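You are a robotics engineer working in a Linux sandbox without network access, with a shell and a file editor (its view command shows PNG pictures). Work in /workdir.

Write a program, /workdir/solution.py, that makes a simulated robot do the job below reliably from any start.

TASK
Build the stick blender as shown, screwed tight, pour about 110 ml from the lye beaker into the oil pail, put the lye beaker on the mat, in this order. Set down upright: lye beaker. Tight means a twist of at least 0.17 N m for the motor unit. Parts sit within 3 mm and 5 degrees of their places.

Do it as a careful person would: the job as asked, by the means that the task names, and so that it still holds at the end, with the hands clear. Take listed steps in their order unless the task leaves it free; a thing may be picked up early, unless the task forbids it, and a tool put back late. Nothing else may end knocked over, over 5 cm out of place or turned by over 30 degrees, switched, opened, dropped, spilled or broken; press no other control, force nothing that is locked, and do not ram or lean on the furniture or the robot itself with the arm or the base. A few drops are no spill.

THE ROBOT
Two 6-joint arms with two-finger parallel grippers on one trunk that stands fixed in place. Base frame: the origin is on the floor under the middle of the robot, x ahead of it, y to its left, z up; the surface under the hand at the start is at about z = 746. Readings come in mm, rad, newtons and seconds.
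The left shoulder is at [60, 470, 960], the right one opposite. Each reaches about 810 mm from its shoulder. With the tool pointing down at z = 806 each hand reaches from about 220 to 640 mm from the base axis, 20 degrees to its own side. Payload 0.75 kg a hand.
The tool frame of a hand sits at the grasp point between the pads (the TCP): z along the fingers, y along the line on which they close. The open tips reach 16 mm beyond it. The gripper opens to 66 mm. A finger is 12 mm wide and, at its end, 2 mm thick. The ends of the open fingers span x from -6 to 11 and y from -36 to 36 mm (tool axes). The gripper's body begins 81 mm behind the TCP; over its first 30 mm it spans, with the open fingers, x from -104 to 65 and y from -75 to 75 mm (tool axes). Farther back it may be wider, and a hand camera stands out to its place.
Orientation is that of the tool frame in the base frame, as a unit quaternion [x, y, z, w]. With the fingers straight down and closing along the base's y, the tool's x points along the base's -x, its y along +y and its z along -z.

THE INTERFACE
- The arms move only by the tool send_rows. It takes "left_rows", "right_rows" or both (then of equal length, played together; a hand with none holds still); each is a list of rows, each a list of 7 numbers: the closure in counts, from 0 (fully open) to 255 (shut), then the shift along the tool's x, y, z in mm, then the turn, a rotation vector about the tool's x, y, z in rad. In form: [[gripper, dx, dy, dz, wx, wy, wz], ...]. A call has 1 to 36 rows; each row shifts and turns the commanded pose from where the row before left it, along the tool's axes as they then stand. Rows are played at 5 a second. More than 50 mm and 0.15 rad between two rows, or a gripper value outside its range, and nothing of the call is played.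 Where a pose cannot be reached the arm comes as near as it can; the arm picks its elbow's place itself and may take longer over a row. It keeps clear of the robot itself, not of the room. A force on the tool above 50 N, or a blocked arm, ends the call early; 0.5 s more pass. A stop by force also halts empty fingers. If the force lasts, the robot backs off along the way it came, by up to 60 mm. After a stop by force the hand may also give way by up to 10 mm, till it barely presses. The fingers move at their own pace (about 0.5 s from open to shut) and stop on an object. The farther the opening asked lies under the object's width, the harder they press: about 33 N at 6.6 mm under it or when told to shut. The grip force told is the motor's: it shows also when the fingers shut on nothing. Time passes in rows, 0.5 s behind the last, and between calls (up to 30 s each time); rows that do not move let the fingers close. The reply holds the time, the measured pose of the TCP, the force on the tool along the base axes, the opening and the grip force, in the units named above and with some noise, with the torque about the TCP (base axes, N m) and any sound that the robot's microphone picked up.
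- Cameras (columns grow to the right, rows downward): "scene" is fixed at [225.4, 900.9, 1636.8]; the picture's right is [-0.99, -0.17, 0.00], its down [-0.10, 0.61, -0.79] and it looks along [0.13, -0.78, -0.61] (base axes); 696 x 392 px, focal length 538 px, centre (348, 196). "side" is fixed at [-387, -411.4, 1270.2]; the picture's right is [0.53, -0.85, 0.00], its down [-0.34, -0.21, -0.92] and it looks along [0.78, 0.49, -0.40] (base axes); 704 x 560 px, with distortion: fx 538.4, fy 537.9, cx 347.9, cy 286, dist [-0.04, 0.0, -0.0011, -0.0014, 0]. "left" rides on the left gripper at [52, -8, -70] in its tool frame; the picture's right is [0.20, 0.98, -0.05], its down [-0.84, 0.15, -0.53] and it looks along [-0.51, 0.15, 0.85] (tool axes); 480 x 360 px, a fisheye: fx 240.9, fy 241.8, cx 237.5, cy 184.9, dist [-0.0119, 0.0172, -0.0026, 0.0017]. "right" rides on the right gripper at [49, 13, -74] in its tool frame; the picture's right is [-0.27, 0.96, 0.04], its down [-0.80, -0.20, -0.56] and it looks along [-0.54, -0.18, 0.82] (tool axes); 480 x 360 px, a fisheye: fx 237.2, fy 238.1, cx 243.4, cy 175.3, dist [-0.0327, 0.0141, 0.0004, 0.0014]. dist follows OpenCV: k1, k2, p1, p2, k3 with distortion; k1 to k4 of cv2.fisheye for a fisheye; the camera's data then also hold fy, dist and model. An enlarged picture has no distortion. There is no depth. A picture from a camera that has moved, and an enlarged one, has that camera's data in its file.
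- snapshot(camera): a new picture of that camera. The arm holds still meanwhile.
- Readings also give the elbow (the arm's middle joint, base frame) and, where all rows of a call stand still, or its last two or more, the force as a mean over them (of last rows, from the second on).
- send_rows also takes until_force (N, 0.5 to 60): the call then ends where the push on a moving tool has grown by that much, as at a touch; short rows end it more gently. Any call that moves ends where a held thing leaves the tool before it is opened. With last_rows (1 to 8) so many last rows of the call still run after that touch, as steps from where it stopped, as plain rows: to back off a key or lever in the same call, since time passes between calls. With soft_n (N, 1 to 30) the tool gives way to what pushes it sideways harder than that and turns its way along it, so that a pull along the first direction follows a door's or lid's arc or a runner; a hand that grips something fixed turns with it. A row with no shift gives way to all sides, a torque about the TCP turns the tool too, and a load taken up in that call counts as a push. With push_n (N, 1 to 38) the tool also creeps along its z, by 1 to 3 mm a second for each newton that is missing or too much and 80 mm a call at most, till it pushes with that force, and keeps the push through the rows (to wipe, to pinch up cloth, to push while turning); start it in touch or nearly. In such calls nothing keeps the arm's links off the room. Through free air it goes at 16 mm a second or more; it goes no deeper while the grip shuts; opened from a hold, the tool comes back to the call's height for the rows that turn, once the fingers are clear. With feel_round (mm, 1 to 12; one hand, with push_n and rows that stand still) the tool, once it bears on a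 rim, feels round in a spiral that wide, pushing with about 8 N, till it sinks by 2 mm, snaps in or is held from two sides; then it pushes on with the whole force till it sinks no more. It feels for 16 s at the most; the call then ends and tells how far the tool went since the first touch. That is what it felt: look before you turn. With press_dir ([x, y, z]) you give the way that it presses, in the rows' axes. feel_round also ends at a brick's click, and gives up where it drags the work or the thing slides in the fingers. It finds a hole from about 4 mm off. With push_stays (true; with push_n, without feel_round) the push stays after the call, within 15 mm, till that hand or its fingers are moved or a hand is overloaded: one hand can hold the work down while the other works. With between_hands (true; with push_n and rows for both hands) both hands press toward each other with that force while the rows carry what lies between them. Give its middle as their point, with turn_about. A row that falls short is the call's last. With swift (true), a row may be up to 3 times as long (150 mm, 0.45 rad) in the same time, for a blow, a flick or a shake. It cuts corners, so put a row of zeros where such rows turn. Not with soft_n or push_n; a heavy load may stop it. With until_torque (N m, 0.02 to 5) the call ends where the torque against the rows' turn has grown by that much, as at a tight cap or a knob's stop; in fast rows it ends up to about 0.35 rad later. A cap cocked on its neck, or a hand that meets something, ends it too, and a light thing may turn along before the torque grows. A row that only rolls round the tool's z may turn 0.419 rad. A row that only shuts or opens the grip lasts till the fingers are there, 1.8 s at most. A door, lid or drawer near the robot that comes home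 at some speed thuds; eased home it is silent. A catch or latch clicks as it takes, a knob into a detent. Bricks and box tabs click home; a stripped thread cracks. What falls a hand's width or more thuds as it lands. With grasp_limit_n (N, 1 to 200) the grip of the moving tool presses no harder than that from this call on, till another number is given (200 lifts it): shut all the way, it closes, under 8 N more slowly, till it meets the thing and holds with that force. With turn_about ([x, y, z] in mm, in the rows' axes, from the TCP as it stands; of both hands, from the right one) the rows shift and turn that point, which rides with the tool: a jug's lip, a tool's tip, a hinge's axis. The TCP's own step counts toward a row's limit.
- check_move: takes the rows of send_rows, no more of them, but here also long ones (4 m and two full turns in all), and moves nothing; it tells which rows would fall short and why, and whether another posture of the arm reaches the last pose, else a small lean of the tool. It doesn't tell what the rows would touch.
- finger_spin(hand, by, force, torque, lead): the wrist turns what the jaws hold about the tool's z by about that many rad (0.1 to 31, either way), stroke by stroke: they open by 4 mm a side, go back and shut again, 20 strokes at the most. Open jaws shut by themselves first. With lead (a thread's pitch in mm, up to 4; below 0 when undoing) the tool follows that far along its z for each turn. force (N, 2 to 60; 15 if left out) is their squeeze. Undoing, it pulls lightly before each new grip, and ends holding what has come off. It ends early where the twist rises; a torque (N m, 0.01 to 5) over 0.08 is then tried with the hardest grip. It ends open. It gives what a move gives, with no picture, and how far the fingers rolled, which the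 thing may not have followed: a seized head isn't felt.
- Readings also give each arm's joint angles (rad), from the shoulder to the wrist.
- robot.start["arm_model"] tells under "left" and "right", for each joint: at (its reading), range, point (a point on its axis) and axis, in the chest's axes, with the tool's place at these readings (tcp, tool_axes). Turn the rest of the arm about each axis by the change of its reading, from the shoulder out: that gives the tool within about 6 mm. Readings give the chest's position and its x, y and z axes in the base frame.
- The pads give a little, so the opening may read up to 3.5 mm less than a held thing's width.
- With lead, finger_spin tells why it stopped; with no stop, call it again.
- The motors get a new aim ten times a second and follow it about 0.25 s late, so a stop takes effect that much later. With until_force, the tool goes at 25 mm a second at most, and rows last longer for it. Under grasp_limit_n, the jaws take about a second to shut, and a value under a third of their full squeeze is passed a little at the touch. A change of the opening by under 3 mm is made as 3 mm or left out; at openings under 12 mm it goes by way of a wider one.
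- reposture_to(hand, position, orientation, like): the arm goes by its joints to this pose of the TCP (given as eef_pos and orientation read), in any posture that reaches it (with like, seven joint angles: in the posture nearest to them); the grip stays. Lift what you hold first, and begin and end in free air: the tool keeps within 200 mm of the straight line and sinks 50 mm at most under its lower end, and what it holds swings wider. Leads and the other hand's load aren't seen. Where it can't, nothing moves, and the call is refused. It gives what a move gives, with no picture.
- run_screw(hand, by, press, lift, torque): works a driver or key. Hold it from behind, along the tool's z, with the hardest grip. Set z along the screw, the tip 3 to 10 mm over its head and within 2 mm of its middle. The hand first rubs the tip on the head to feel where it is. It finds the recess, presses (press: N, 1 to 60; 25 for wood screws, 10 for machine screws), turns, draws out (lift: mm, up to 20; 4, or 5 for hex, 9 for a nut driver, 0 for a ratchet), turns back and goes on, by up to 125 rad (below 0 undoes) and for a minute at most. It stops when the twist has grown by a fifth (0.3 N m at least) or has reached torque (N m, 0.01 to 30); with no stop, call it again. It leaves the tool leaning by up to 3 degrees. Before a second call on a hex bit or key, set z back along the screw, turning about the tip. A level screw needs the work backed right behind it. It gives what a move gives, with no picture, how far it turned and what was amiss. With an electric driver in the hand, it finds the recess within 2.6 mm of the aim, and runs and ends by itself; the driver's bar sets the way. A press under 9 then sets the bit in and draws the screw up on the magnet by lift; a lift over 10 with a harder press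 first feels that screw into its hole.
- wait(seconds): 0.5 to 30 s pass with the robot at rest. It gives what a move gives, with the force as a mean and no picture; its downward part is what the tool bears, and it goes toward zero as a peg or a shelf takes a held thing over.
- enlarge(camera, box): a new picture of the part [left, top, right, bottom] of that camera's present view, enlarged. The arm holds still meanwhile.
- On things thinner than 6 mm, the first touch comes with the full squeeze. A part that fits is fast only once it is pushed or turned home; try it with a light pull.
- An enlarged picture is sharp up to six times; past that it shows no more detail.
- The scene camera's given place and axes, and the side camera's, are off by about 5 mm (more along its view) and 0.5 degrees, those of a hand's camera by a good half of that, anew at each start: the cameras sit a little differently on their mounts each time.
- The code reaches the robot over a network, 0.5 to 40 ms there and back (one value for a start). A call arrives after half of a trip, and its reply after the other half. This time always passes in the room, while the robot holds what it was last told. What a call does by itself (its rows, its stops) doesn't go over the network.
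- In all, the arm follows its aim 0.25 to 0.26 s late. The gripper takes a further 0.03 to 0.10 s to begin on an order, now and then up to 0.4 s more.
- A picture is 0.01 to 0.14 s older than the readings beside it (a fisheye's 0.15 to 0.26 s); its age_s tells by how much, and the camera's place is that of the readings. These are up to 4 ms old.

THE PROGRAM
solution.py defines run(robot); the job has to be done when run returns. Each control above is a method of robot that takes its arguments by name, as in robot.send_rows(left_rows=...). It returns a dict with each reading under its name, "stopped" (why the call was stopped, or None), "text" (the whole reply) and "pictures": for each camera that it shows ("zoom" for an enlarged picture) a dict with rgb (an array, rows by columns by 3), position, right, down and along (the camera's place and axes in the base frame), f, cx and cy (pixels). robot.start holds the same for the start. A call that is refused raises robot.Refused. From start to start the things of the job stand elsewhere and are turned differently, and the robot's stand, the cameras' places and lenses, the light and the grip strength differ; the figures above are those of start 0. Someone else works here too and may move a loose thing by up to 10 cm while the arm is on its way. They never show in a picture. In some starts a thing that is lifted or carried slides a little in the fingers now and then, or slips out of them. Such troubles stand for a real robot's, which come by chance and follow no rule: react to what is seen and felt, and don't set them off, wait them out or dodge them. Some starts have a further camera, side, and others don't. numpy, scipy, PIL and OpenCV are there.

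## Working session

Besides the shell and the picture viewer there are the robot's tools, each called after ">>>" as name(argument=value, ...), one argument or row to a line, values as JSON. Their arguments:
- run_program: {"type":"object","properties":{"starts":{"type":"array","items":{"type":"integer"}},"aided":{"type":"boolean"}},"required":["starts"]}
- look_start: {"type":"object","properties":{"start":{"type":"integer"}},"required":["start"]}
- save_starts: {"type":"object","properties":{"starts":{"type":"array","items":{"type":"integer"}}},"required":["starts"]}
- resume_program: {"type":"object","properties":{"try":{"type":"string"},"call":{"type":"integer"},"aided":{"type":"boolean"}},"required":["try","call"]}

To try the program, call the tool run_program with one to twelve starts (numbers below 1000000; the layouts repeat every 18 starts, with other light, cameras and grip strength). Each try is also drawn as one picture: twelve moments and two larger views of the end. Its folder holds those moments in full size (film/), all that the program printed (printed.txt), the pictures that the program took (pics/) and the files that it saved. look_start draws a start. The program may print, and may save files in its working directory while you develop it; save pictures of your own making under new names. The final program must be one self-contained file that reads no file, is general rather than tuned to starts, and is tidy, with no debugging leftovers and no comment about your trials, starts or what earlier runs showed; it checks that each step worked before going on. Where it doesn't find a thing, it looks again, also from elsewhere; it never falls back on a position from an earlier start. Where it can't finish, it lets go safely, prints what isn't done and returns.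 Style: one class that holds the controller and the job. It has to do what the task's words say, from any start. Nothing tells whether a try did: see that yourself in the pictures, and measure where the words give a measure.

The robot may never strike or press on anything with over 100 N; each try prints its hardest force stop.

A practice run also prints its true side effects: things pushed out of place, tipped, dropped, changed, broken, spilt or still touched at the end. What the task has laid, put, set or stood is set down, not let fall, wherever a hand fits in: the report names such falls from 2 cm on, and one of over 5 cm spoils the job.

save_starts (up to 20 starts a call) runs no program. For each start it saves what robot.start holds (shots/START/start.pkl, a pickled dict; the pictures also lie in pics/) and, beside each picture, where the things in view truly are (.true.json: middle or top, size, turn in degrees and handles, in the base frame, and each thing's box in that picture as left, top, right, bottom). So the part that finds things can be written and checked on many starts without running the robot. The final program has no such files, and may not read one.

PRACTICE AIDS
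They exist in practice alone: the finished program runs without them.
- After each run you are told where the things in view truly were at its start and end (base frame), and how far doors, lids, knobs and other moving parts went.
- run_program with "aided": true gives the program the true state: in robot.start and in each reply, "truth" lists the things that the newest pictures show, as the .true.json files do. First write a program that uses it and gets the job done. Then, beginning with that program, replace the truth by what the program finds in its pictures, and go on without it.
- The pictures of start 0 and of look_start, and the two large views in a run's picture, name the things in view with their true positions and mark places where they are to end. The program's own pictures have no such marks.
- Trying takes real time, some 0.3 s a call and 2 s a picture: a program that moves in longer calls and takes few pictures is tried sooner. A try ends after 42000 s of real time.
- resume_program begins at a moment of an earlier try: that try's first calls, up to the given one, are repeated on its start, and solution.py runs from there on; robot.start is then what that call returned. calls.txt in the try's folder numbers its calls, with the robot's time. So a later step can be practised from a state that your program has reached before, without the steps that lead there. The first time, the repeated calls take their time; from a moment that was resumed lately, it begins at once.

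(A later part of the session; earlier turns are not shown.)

View /workdir/runs/002_start0/pics/001_zoom.png

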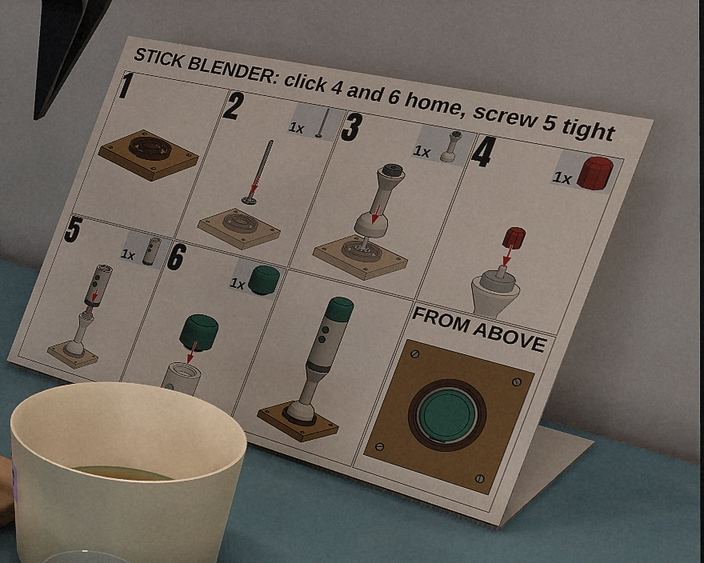

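View /workdir/runs/002_start0/pics/002_zoom.png

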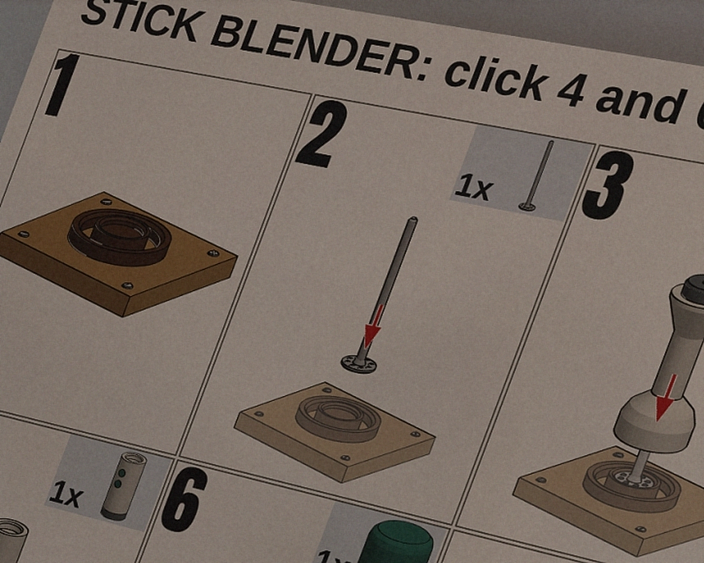

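View /workdir/runs/002_start0/pics/003_zoom.png

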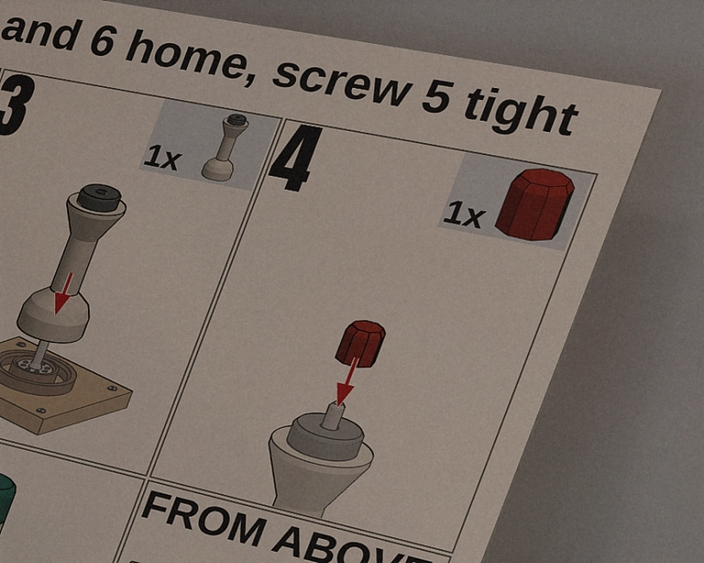

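View /workdir/runs/002_start0/pics/004_zoom.png

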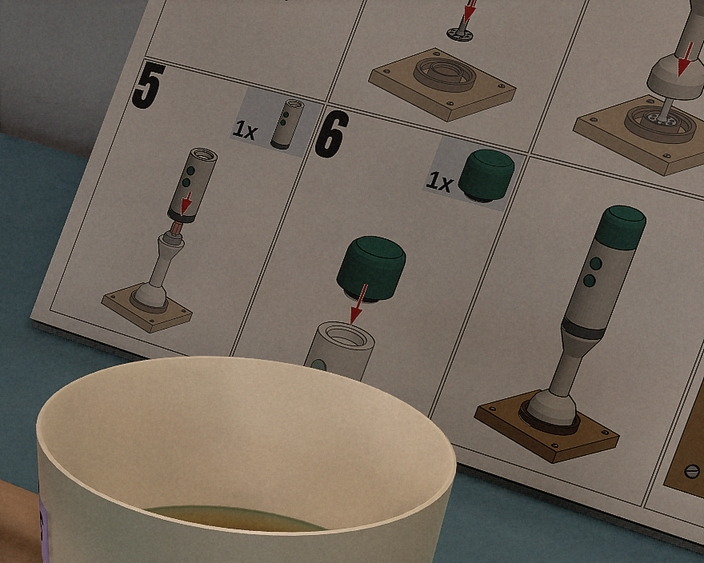

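View /workdir/runs/002_start0/pics/005_zoom.png

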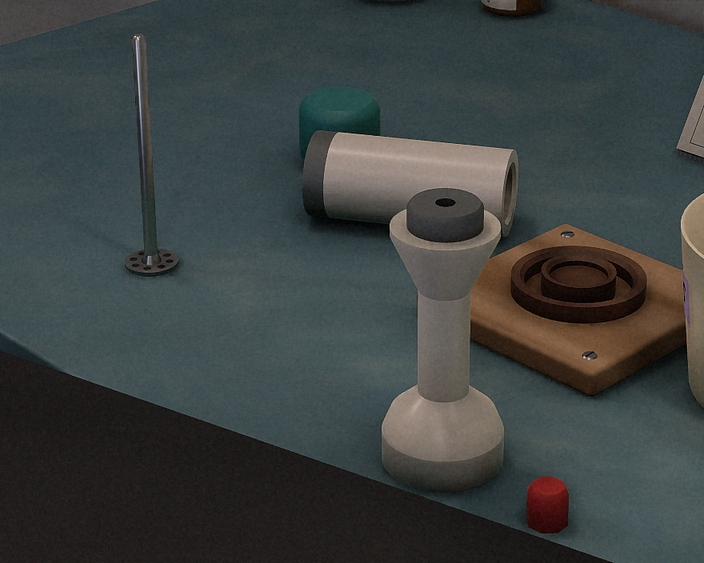

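View /workdir/runs/002_start0/pics/007_zoom.png

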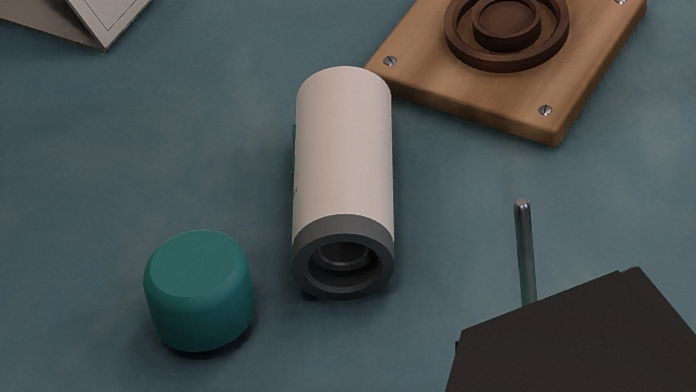

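View /workdir/runs/002_start0/pics/008_zoom.png

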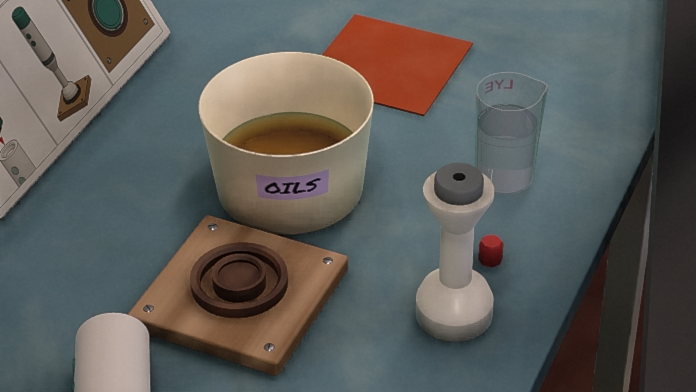

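View /workdir/runs/002_start0/pics/010_zoom.png

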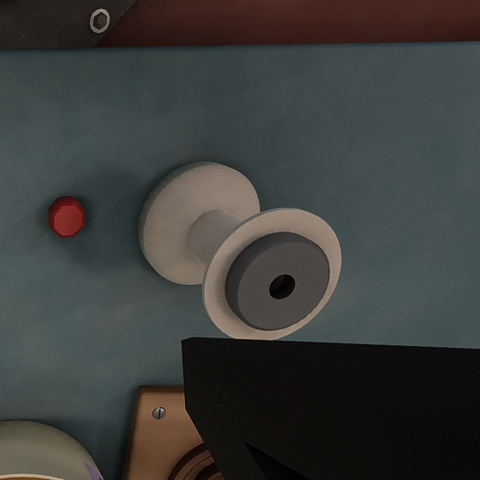

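View /workdir/runs/002_start0/pics/011_zoom.png

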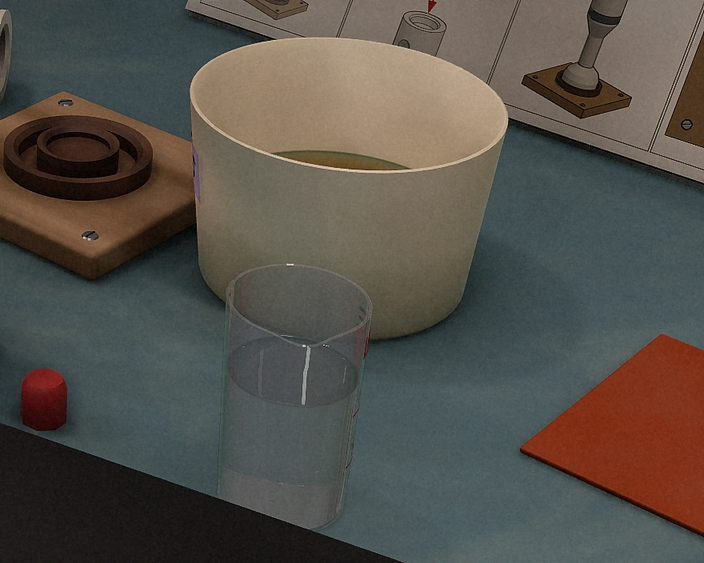

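```bash
cd /workdir; mkdir -p dev; cat > dev/overview.py <<'EOF'
import json, pickle, glob, numpy as np
from PIL import Image
for s in range(20):
    d = pickle.load(open(f'shots/{s}/start.pkl','rb'))
    th = {}
    for f in glob.glob(f'shots/{s}/pics/*.true.json'):
        for t in json.load(open(f))['things']:
            th[t['name']] = t
    print('start', s, list(d['pictures']), d['left_eef_pos'], d['right_eef_pos'], 'scene', d['pictures']['scene']['position'], d['pictures']['scene']['f'],d['pictures']['scene']['rgb'].shape, 'side', d['pictures']['side']['position'] if 'side' in d['pictures'] else None, d['chest position'])
    for n in ['beater rod','blender shaft','drive coupling','motor unit','battery pack','lye beaker','oil pail','mat']:
        t = th.get(n)
        if t: print('   ', n, t.get('centre', t.get('top')), t['size'], t['yaw'], t.get('tilt'), t.get('foot_top_z'))
    print('   others', [n for n in th if n not in ['beater rod','blender shaft','drive coupling','motor unit','battery pack','lye beaker','oil pail','mat']])
for cam in ['scene','side']:
  for k in range(2):
    ims = [Image.open(f'shots/{s}/pics/000_{cam}.png').convert('RGB') for s in range(9*k,9*k+9)]
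    w,h = ims[0].size
    M = Image.new('RGB',(w*3,h*3))
    for i,im in enumerate(ims): M.paste(im.resize((w,h)),((i%3)*w,(i//3)*h))
    M.save(f'dev/m_{cam}{k}.png')
EOF
python3 dev/overview.py | sed 's/\.0//g'
```

```text
start 0 ['scene', 'right', 'left', 'side'] [329.4, 718.3, 1091.6] [269, -108.4, 1109.9] scene [ 225.4  900.9 1636.8] 538.5 (392, 696, 3) side [-387.  -411.4 1270.2] [0.2, -0.1, 960.1]
    beater rod [422, 267, 821] [33, 33, 151] -65 0 [746, 897]
    blender shaft [326, 3, 818] [62, 62, 144] 133 0 [746, 890]
    drive coupling [305, -68, 756] [21, 21, 21] -77 0 [746, 767]
    motor unit [559, 163, 774] [56, 56, 129] -73 90 [746, 802]
    battery pack [612, 252, 771] [56, 56, 50] -20 0 [746, 795]
    lye beaker [306, -178, 793] [57, 56, 95] 25 0 [746, 841]
    oil pail [491, -131, 794] [148, 148, 95] -164 0 [746, 841]
    mat [438, -331, 749] [130, 130] -104 None None
   others []
start 1 ['scene', 'right', 'left', 'side'] [262.3, 124.7, 1075.5] [314.8, -162.5, 1075.2] scene [ 129.  -707.5 1443.2] 508.7 (392, 696, 3) side [ 100.   895.5 1116.2] [-0, 0, 960]
    beater rod [362, 162, 802] [30, 30, 135] -54 0 [735, 870]
    blender shaft [550, 206, 799] [55, 55, 129] 136 0 [735, 864]
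    drive coupling [339, 218, 744] [18, 18, 18] -132 0 [735, 753]
    motor unit [289, 417, 760] [50, 50, 116] -110 90 [735, 785]
    battery pack [354, -11, 757] [50, 50, 44] 135 0 [735, 779]
    lye beaker [409, -336, 782] [57, 56, 95] 10 0 [735, 830]
    oil pail [388, -202, 782] [148, 148, 95] 98 0 [735, 830]
    mat [522, -365, 738] [130, 130] -84 None None
   others []
start 2 ['scene', 'right', 'left', 'side'] [271.6, 102.8, 1077.2] [311.2, -167.6, 1077.4] scene [ 688.7 -476.3 1570.8] 453.9 (392, 696, 3) side [-341.1  473.9 1184.1] [0.1, -0, 960]
    beater rod [248, 30, 809] [32, 32, 145] 85 0 [737, 882]
    blender shaft [503, 218, 806] [59, 59, 139] -123 0 [737, 876]
    drive coupling [537, -5, 747] [20, 20, 20] 113 0 [737, 757]
    motor unit [309, 206, 764] [54, 54, 124] 104 90 [737, 790]
    battery pack [432, 126, 761] [54, 54, 48] -83 0 [737, 784]
    lye beaker [227, -91, 784] [57, 56, 95] 21 0 [737, 832]
    oil pail [417, -188, 785] [148, 148, 95] -153 0 [737, 832]
    mat [445, -343, 740] [130, 130] -85 None None
   others []
start 3 ['scene', 'right', 'left', 'side'] [322.8, 267.2, 1113.3] [287.9, -37.9, 1088.8] scene [-180.4  338.1 1568.3] 459 (392, 696, 3) side [ -12.1  795.  1203.1] [0, 0.1, 960]
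    beater rod [270, 382, 822] [32, 32, 146] 62 0 [749, 895]
    blender shaft [263, 10, 819] [60, 60, 140] -174 0 [749, 889]
    drive coupling [425, 392, 759] [20, 20, 20] 95 0 [749, 769]
    motor unit [454, 273, 776] [54, 54, 125] -17 90 [749, 803]
    battery pack [300, 90, 773] [54, 54, 48] -52 0 [749, 797]
    lye beaker [345, -174, 797] [57, 56, 95] 52 0 [749, 844]
    oil pail [483, -119, 797] [148, 148, 95] 90 0 [749, 845]
    mat [520, -259, 752] [130, 130] -80 None None
   others []
start 4 ['scene', 'right', 'left', 'side'] [274.5, 94.5, 1109.9] [278.6, -80.6, 1077] scene [ 319.4  684.1 1619.5] 398 (392, 696, 3) side [ 318.  1309.3 1199.5] [0, -0.1, 960]
    beater rod [354, 220, 811] [32, 32, 148] -168 0 [737, 885]
    blender shaft [359, 115, 808] [61, 61, 141] 111 0 [737, 879]
    drive coupling [566, -102, 748] [20, 20, 20] 51 0 [737, 758]
    motor unit [545, 411, 765] [55, 55, 126] -49 90 [737, 792]
    battery pack [472, 138, 762] [55, 55, 49] 9 0 [737, 786]
    lye beaker [487, -225, 785] [57, 56, 95] -83 0 [737, 832]
    oil pail [317, -84, 785] [148, 148, 95] -139 0 [737, 833]
    mat [427, -355, 740] [130, 130] -98 None None
   others []
start 5 ['scene', 'right', 'left', 'side'] [318.5, 155.9, 1082.4] [285.4, -54.2, 1082.1] scene [ 419.2 -653.7 1598.3] 427 (392, 696, 3) side [  385.9 -1274.1  1102.2] [0.3, 0.1, 960]
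    beater rod [547, 163, 819] [33, 33, 153] 12 0 [743, 895]
    blender shaft [377, 418, 816] [63, 63, 146] 173 0 [743, 889]
    drive coupling [287, 57, 753] [21, 21, 21] -41 0 [743, 764]
    motor unit [352, 179, 771] [56, 56, 131] 25 90 [743, 799]
    battery pack [435, 297, 768] [56, 56, 50] 42 0 [743, 793]
    lye beaker [378, -345, 790] [57, 56, 95] 168 0 [743, 838]
    oil pail [521, -45, 790] [148, 148, 95] -96 0 [743, 838]
    mat [541, -260, 746] [130, 130] -76 None None
   others []
start 6 ['scene', 'right', 'left', 'side'] [316.2, 159.8, 1076.2] [268.6, -110.5, 1075.7] scene [ 228.1  709.2 1460.7] 401.9 (392, 696, 3) side [ 216. -925. 1129.] [0.1, 0, 959.9]
    beater rod [221, 93, 812] [33, 33, 152] -22 0 [736, 887]
    blender shaft [301, 182, 808] [62, 62, 146] 154 0 [736, 881]
    drive coupling [522, -27, 746] [21, 21, 21] 136 0 [736, 756]
    motor unit [382, 320, 764] [56, 56, 130] -142 90 [736, 792]
    battery pack [254, 327, 761] [56, 56, 50] -139 0 [736, 786]
    lye beaker [521, -154, 783] [57, 56, 95] -22 0 [736, 831]
    oil pail [347, -193, 783] [148, 148, 95] 109 0 [736, 831]
    mat [459, -362, 739] [130, 130] -87 None None
   others []
start 7 ['scene', 'right', 'left', 'side'] [291.7, 201.8, 1145.2] [271.2, -102.9, 1077.4] scene [ 675.1 -408.6 1686.7] 397.8 (392, 696, 3) side [  92.2 -893.  1120.1] [0, -0.1, 960]
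    beater rod [285, 263, 807] [31, 31, 140] 43 0 [737, 878]
    blender shaft [498, 362, 804] [58, 58, 135] 1 0 [737, 872]
    drive coupling [389, 90, 747] [19, 19, 19] 75 0 [737, 756]
    motor unit [474, 96, 763] [52, 52, 120] -47 90 [737, 789]
    battery pack [406, 253, 760] [52, 52, 46] 118 0 [737, 783]
    lye beaker [343, -202, 785] [57, 56, 95] 110 0 [737, 832]
    oil pail [275, -1, 785] [148, 148, 95] -21 0 [737, 832]
    mat [433, -373, 740] [130, 130] -92 None None
   others []
start 8 ['scene', 'right', 'left', 'side'] [276.8, 355.3, 1114.4] [299.9, -470.8, 1157.1] scene [  86.4 -548.7 1715.8] 423 (392, 696, 3) side [   82.1 -1200.5  1414.4] [0.2, 0.2, 960.1]
    beater rod [270, 173, 824] [34, 34, 154] 81 0 [747, 902]
    blender shaft [222, 299, 821] [63, 63, 148] 151 0 [747, 895]
    drive coupling [345, 517, 758] [21, 21, 21] 26 0 [747, 768]
    motor unit [321, 320, 776] [57, 57, 132] 86 90 [747, 804]
    battery pack [478, 336, 773] [57, 57, 51] -147 0 [747, 798]
    lye beaker [373, -148, 795] [57, 56, 95] -110 0 [747, 842]
    oil pail [453, 34, 795] [148, 148, 95] 20 0 [747, 843]
    mat [521, -146, 750] [130, 130] -79 None None
   others []
start 9 ['scene', 'right', 'left', 'side'] [285.7, 54, 1082.1] [305.7, -178.9, 1082.5] scene [ 116.1 -831.7 1378.1] 469.3 (392, 696, 3) side [ 817.4  709.5 1224.1] [0, 0, 960]
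    beater rod [340, 188, 810] [30, 30, 137] -169 0 [742, 879]
    blender shaft [628, 298, 808] [56, 56, 131] 31 0 [742, 873]
    drive coupling [519, 48, 751] [19, 19, 19] 96 0 [742, 761]
    motor unit [403, 74, 767] [51, 51, 117] -172 90 [742, 793]
    battery pack [349, -34, 764] [51, 51, 45] 53 0 [742, 787]
    lye beaker [371, -383, 789] [57, 56, 95] 128 0 [742, 837]
    oil pail [385, -212, 790] [148, 148, 95] 67 0 [742, 837]
    mat [477, -415, 745] [130, 130] -94 None None
   others []
start 10 ['scene', 'right', 'left', 'side'] [306.9, 178.3, 1131.9] [282.8, -64.5, 1088.4] scene [ 216.2  732.4 1604.8] 407.9 (392, 696, 3) side [ 124.4 -764.6 1283.5] [-0, -0.2, 960]
    beater rod [535, 19, 818] [30, 30, 138] 11 0 [749, 887]
    blender shaft [347, 346, 815] [57, 57, 132] -179 0 [749, 881]
    drive coupling [296, 68, 758] [19, 19, 19] 47 0 [749, 767]
    motor unit [445, 463, 774] [51, 51, 118] -63 90 [749, 800]
    battery pack [434, 187, 771] [51, 51, 45] -54 0 [749, 794]
    lye beaker [298, -99, 796] [57, 56, 95] 30 0 [749, 844]
    oil pail [478, -100, 796] [148, 148, 95] -125 0 [749, 844]
    mat [430, -313, 752] [130, 130] -94 None None
   others []
start 11 ['scene', 'right', 'left', 'side'] [190.8, 704.6, 1121.5] [285, -53.3, 1084.1] scene [ 696.7  983.2 1489.8] 444 (392, 696, 3) side [ -76.9 1082.2 1140.3] [0.2, 0.2, 960.1]
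    beater rod [504, 419, 816] [32, 32, 145] 82 0 [744, 889]
    blender shaft [491, 278, 813] [60, 60, 139] -104 0 [744, 883]
    drive coupling [295, 259, 754] [20, 20, 20] 180 0 [744, 764]
    motor unit [400, 219, 771] [54, 54, 125] 98 90 [744, 798]
    battery pack [642, 479, 768] [54, 54, 48] 176 0 [744, 792]
    lye beaker [372, -131, 791] [57, 56, 95] -179 0 [744, 839]
    oil pail [598, -34, 791] [148, 148, 95] -172 0 [744, 839]
    mat [567, -206, 747] [130, 130] -83 None None
   others []
start 12 ['scene', 'right', 'left', 'side'] [316.3, 160.8, 1091.8] [279.6, -78.9, 1091.1] scene [-234.2  389.5 1372. ] 538.5 (392, 696, 3) side [ 259.5 -862.8 1141.9] [-0.2, 0, 960.1]
    beater rod [455, 211, 820] [30, 30, 139] -151 0 [750, 889]
    blender shaft [365, 121, 817] [57, 57, 133] -27 0 [750, 884]
    drive coupling [307, 42, 760] [19, 19, 19] 15 0 [750, 769]
    motor unit [371, 300, 776] [51, 51, 119] 166 90 [750, 802]
    battery pack [533, 170, 773] [51, 51, 46] 161 0 [750, 796]
    lye beaker [605, -109, 798] [57, 56, 95] -132 0 [750, 845]
    oil pail [388, -94, 798] [148, 148, 95] -160 0 [750, 846]
    mat [564, -322, 753] [130, 130] -83 None None
   others []
start 13 ['scene', 'right', 'left', 'side'] [278.1, 84.5, 1077.2] [305.7, -179.2, 1078.2] scene [ 203.3  577.6 1517.5] 465.6 (392, 696, 3) side [ 352.3 1181.7 1078.9] [0.2, -0.2, 959.9]
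    beater rod [546, 289, 807] [31, 31, 140] 113 0 [737, 877]
    blender shaft [454, 259, 804] [58, 58, 134] -55 0 [737, 871]
    drive coupling [347, 21, 746] [19, 19, 19] -26 0 [737, 756]
    motor unit [565, -9, 763] [52, 52, 120] -103 90 [737, 789]
    battery pack [276, 49, 760] [52, 52, 46] 70 0 [737, 783]
    lye beaker [286, -332, 784] [57, 56, 95] -173 0 [737, 832]
    oil pail [380, -131, 784] [148, 148, 95] -8 0 [737, 832]
    mat [427, -317, 740] [130, 130] -95 None None
   others []
start 14 ['scene', 'right', 'left', 'side'] [320.9, 384.6, 1090.2] [300.2, -470, 1157.8] scene [ 163.3 -567.8 1725.2] 538.5 (392, 696, 3) side [ -41.2  890.4 1344.1] [0, 0.1, 960]
    beater rod [270, 454, 816] [30, 30, 138] 175 0 [747, 885]
    blender shaft [406, 525, 813] [57, 57, 132] 83 0 [747, 879]
    drive coupling [331, 481, 757] [19, 19, 19] -30 0 [747, 766]
    motor unit [297, 326, 773] [51, 51, 118] -55 90 [747, 798]
    battery pack [411, 415, 770] [51, 51, 45] 110 0 [747, 793]
    lye beaker [352, -39, 795] [57, 56, 95] -94 0 [747, 842]
    oil pail [554, 76, 795] [148, 148, 95] 6 0 [747, 843]
    mat [567, -91, 750] [130, 130] -75 None None
   others []
start 15 ['scene', 'right', 'left', 'side'] [309.6, 172.7, 1091.8] [266.8, -115.3, 1092.3] scene [   73.5 -1026.9  1517.7] 538.5 (392, 696, 3) side [ 603.8  727.8 1050.8] [0.1, 0, 960]
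    beater rod [546, -11, 830] [35, 35, 158] 59 0 [751, 909]
    blender shaft [323, 207, 827] [65, 65, 151] 141 0 [751, 903]
    drive coupling [416, 262, 762] [22, 22, 22] -117 0 [751, 773]
    motor unit [266, 44, 780] [58, 58, 135] -90 90 [751, 810]
    battery pack [481, 192, 777] [58, 58, 52] 88 0 [751, 803]
    lye beaker [242, -172, 799] [57, 56, 95] 98 0 [751, 846]
    oil pail [384, -118, 799] [148, 148, 95] -86 0 [751, 847]
    mat [404, -324, 754] [130, 130] -100 None None
   others []
start 16 ['scene', 'right', 'left', 'side'] [270.4, 105.6, 1081.8] [301.3, -186.2, 1082] scene [  94.8  934.7 1573.5] 538.5 (392, 696, 3) side [ 181.3 -930.7 1282.2] [-0.1, 0.1, 960]
    beater rod [316, 199, 816] [33, 33, 150] -10 0 [741, 891]
    blender shaft [393, 161, 813] [61, 61, 143] 2 0 [741, 884]
    drive coupling [369, 48, 751] [20, 20, 20] -1 0 [741, 761]
    motor unit [563, 105, 769] [55, 55, 128] -168 90 [741, 796]
    battery pack [340, -23, 766] [55, 55, 49] 139 0 [741, 790]
    lye beaker [380, -250, 789] [57, 56, 95] -158 0 [741, 836]
    oil pail [537, -255, 789] [148, 148, 95] 119 0 [741, 836]
    mat [496, -380, 744] [130, 130] -96 None None
   others []
start 17 ['scene', 'right', 'left', 'side'] [353.9, 224.3, 1076.7] [277.5, -84.2, 1075.3] scene [-291.6 -539.7 1357.5] 538.5 (392, 696, 3) side [  71.7  891.9 1080.4] [-0.1, -0, 960]
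    beater rod [314, 108, 810] [33, 33, 149] -114 0 [735, 884]
    blender shaft [530, 315, 807] [61, 61, 143] -161 0 [735, 878]
    drive coupling [260, 354, 746] [20, 20, 20] 100 0 [735, 756]
    motor unit [408, 239, 763] [55, 55, 127] -91 90 [735, 790]
    battery pack [336, 297, 760] [55, 55, 49] -84 0 [735, 784]
    lye beaker [273, -288, 783] [57, 56, 95] 44 0 [735, 830]
    oil pail [378, -95, 783] [148, 148, 95] -172 0 [735, 831]
    mat [423, -290, 738] [130, 130] -94 None None
   others []
start 18 ['scene', 'right', 'left', 'side'] [274.4, 94.4, 1086.5] [311.6, -168.8, 1087.2] scene [ 215.5  956.6 1620.4] 538.5 (392, 696, 3) side [ -74.5 1484.3 1273.8] [0.1, -0.1, 960]
    beater rod [422, 267, 821] [33, 33, 151] -65 0 [746, 897]
    blender shaft [326, 3, 818] [62, 62, 144] 133 0 [746, 890]
    drive coupling [305, -68, 756] [21, 21, 21] -77 0 [746, 767]
    motor unit [559, 163, 774] [56, 56, 129] -73 90 [746, 802]
    battery pack [612, 252, 771] [56, 56, 50] -20 0 [746, 795]
    lye beaker [306, -178, 793] [57, 56, 95] 25 0 [746, 841]
    oil pail [491, -131, 794] [148, 148, 95] -164 0 [746, 841]
    mat [438, -331, 749] [130, 130] -104 None None
   others []
start 19 ['scene', 'right', 'left', 'side'] [312.3, 168.7, 1125.3] [272.6, -99.2, 1074.5] scene [ 290.7 -517.2 1706.6] 435.3 (392, 696, 3) side [  279.4 -1170.   1437.2] [-0, -0.2, 959.9]
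    beater rod [362, 162, 802] [30, 30, 135] -54 0 [735, 870]
    blender shaft [550, 207, 799] [55, 55, 129] 136 0 [735, 864]
    drive coupling [339, 218, 744] [18, 18, 18] -132 0 [735, 753]
    motor unit [289, 417, 760] [50, 50, 116] -110 90 [735, 785]
    battery pack [354, -10, 757] [50, 50, 44] 135 0 [735, 779]
    lye beaker [409, -335, 782] [57, 56, 95] 10 0 [735, 830]
    oil pail [388, -202, 782] [148, 148, 95] 98 0 [735, 830]
    mat [522, -365, 738] [130, 130] -84 None None
   others []
```

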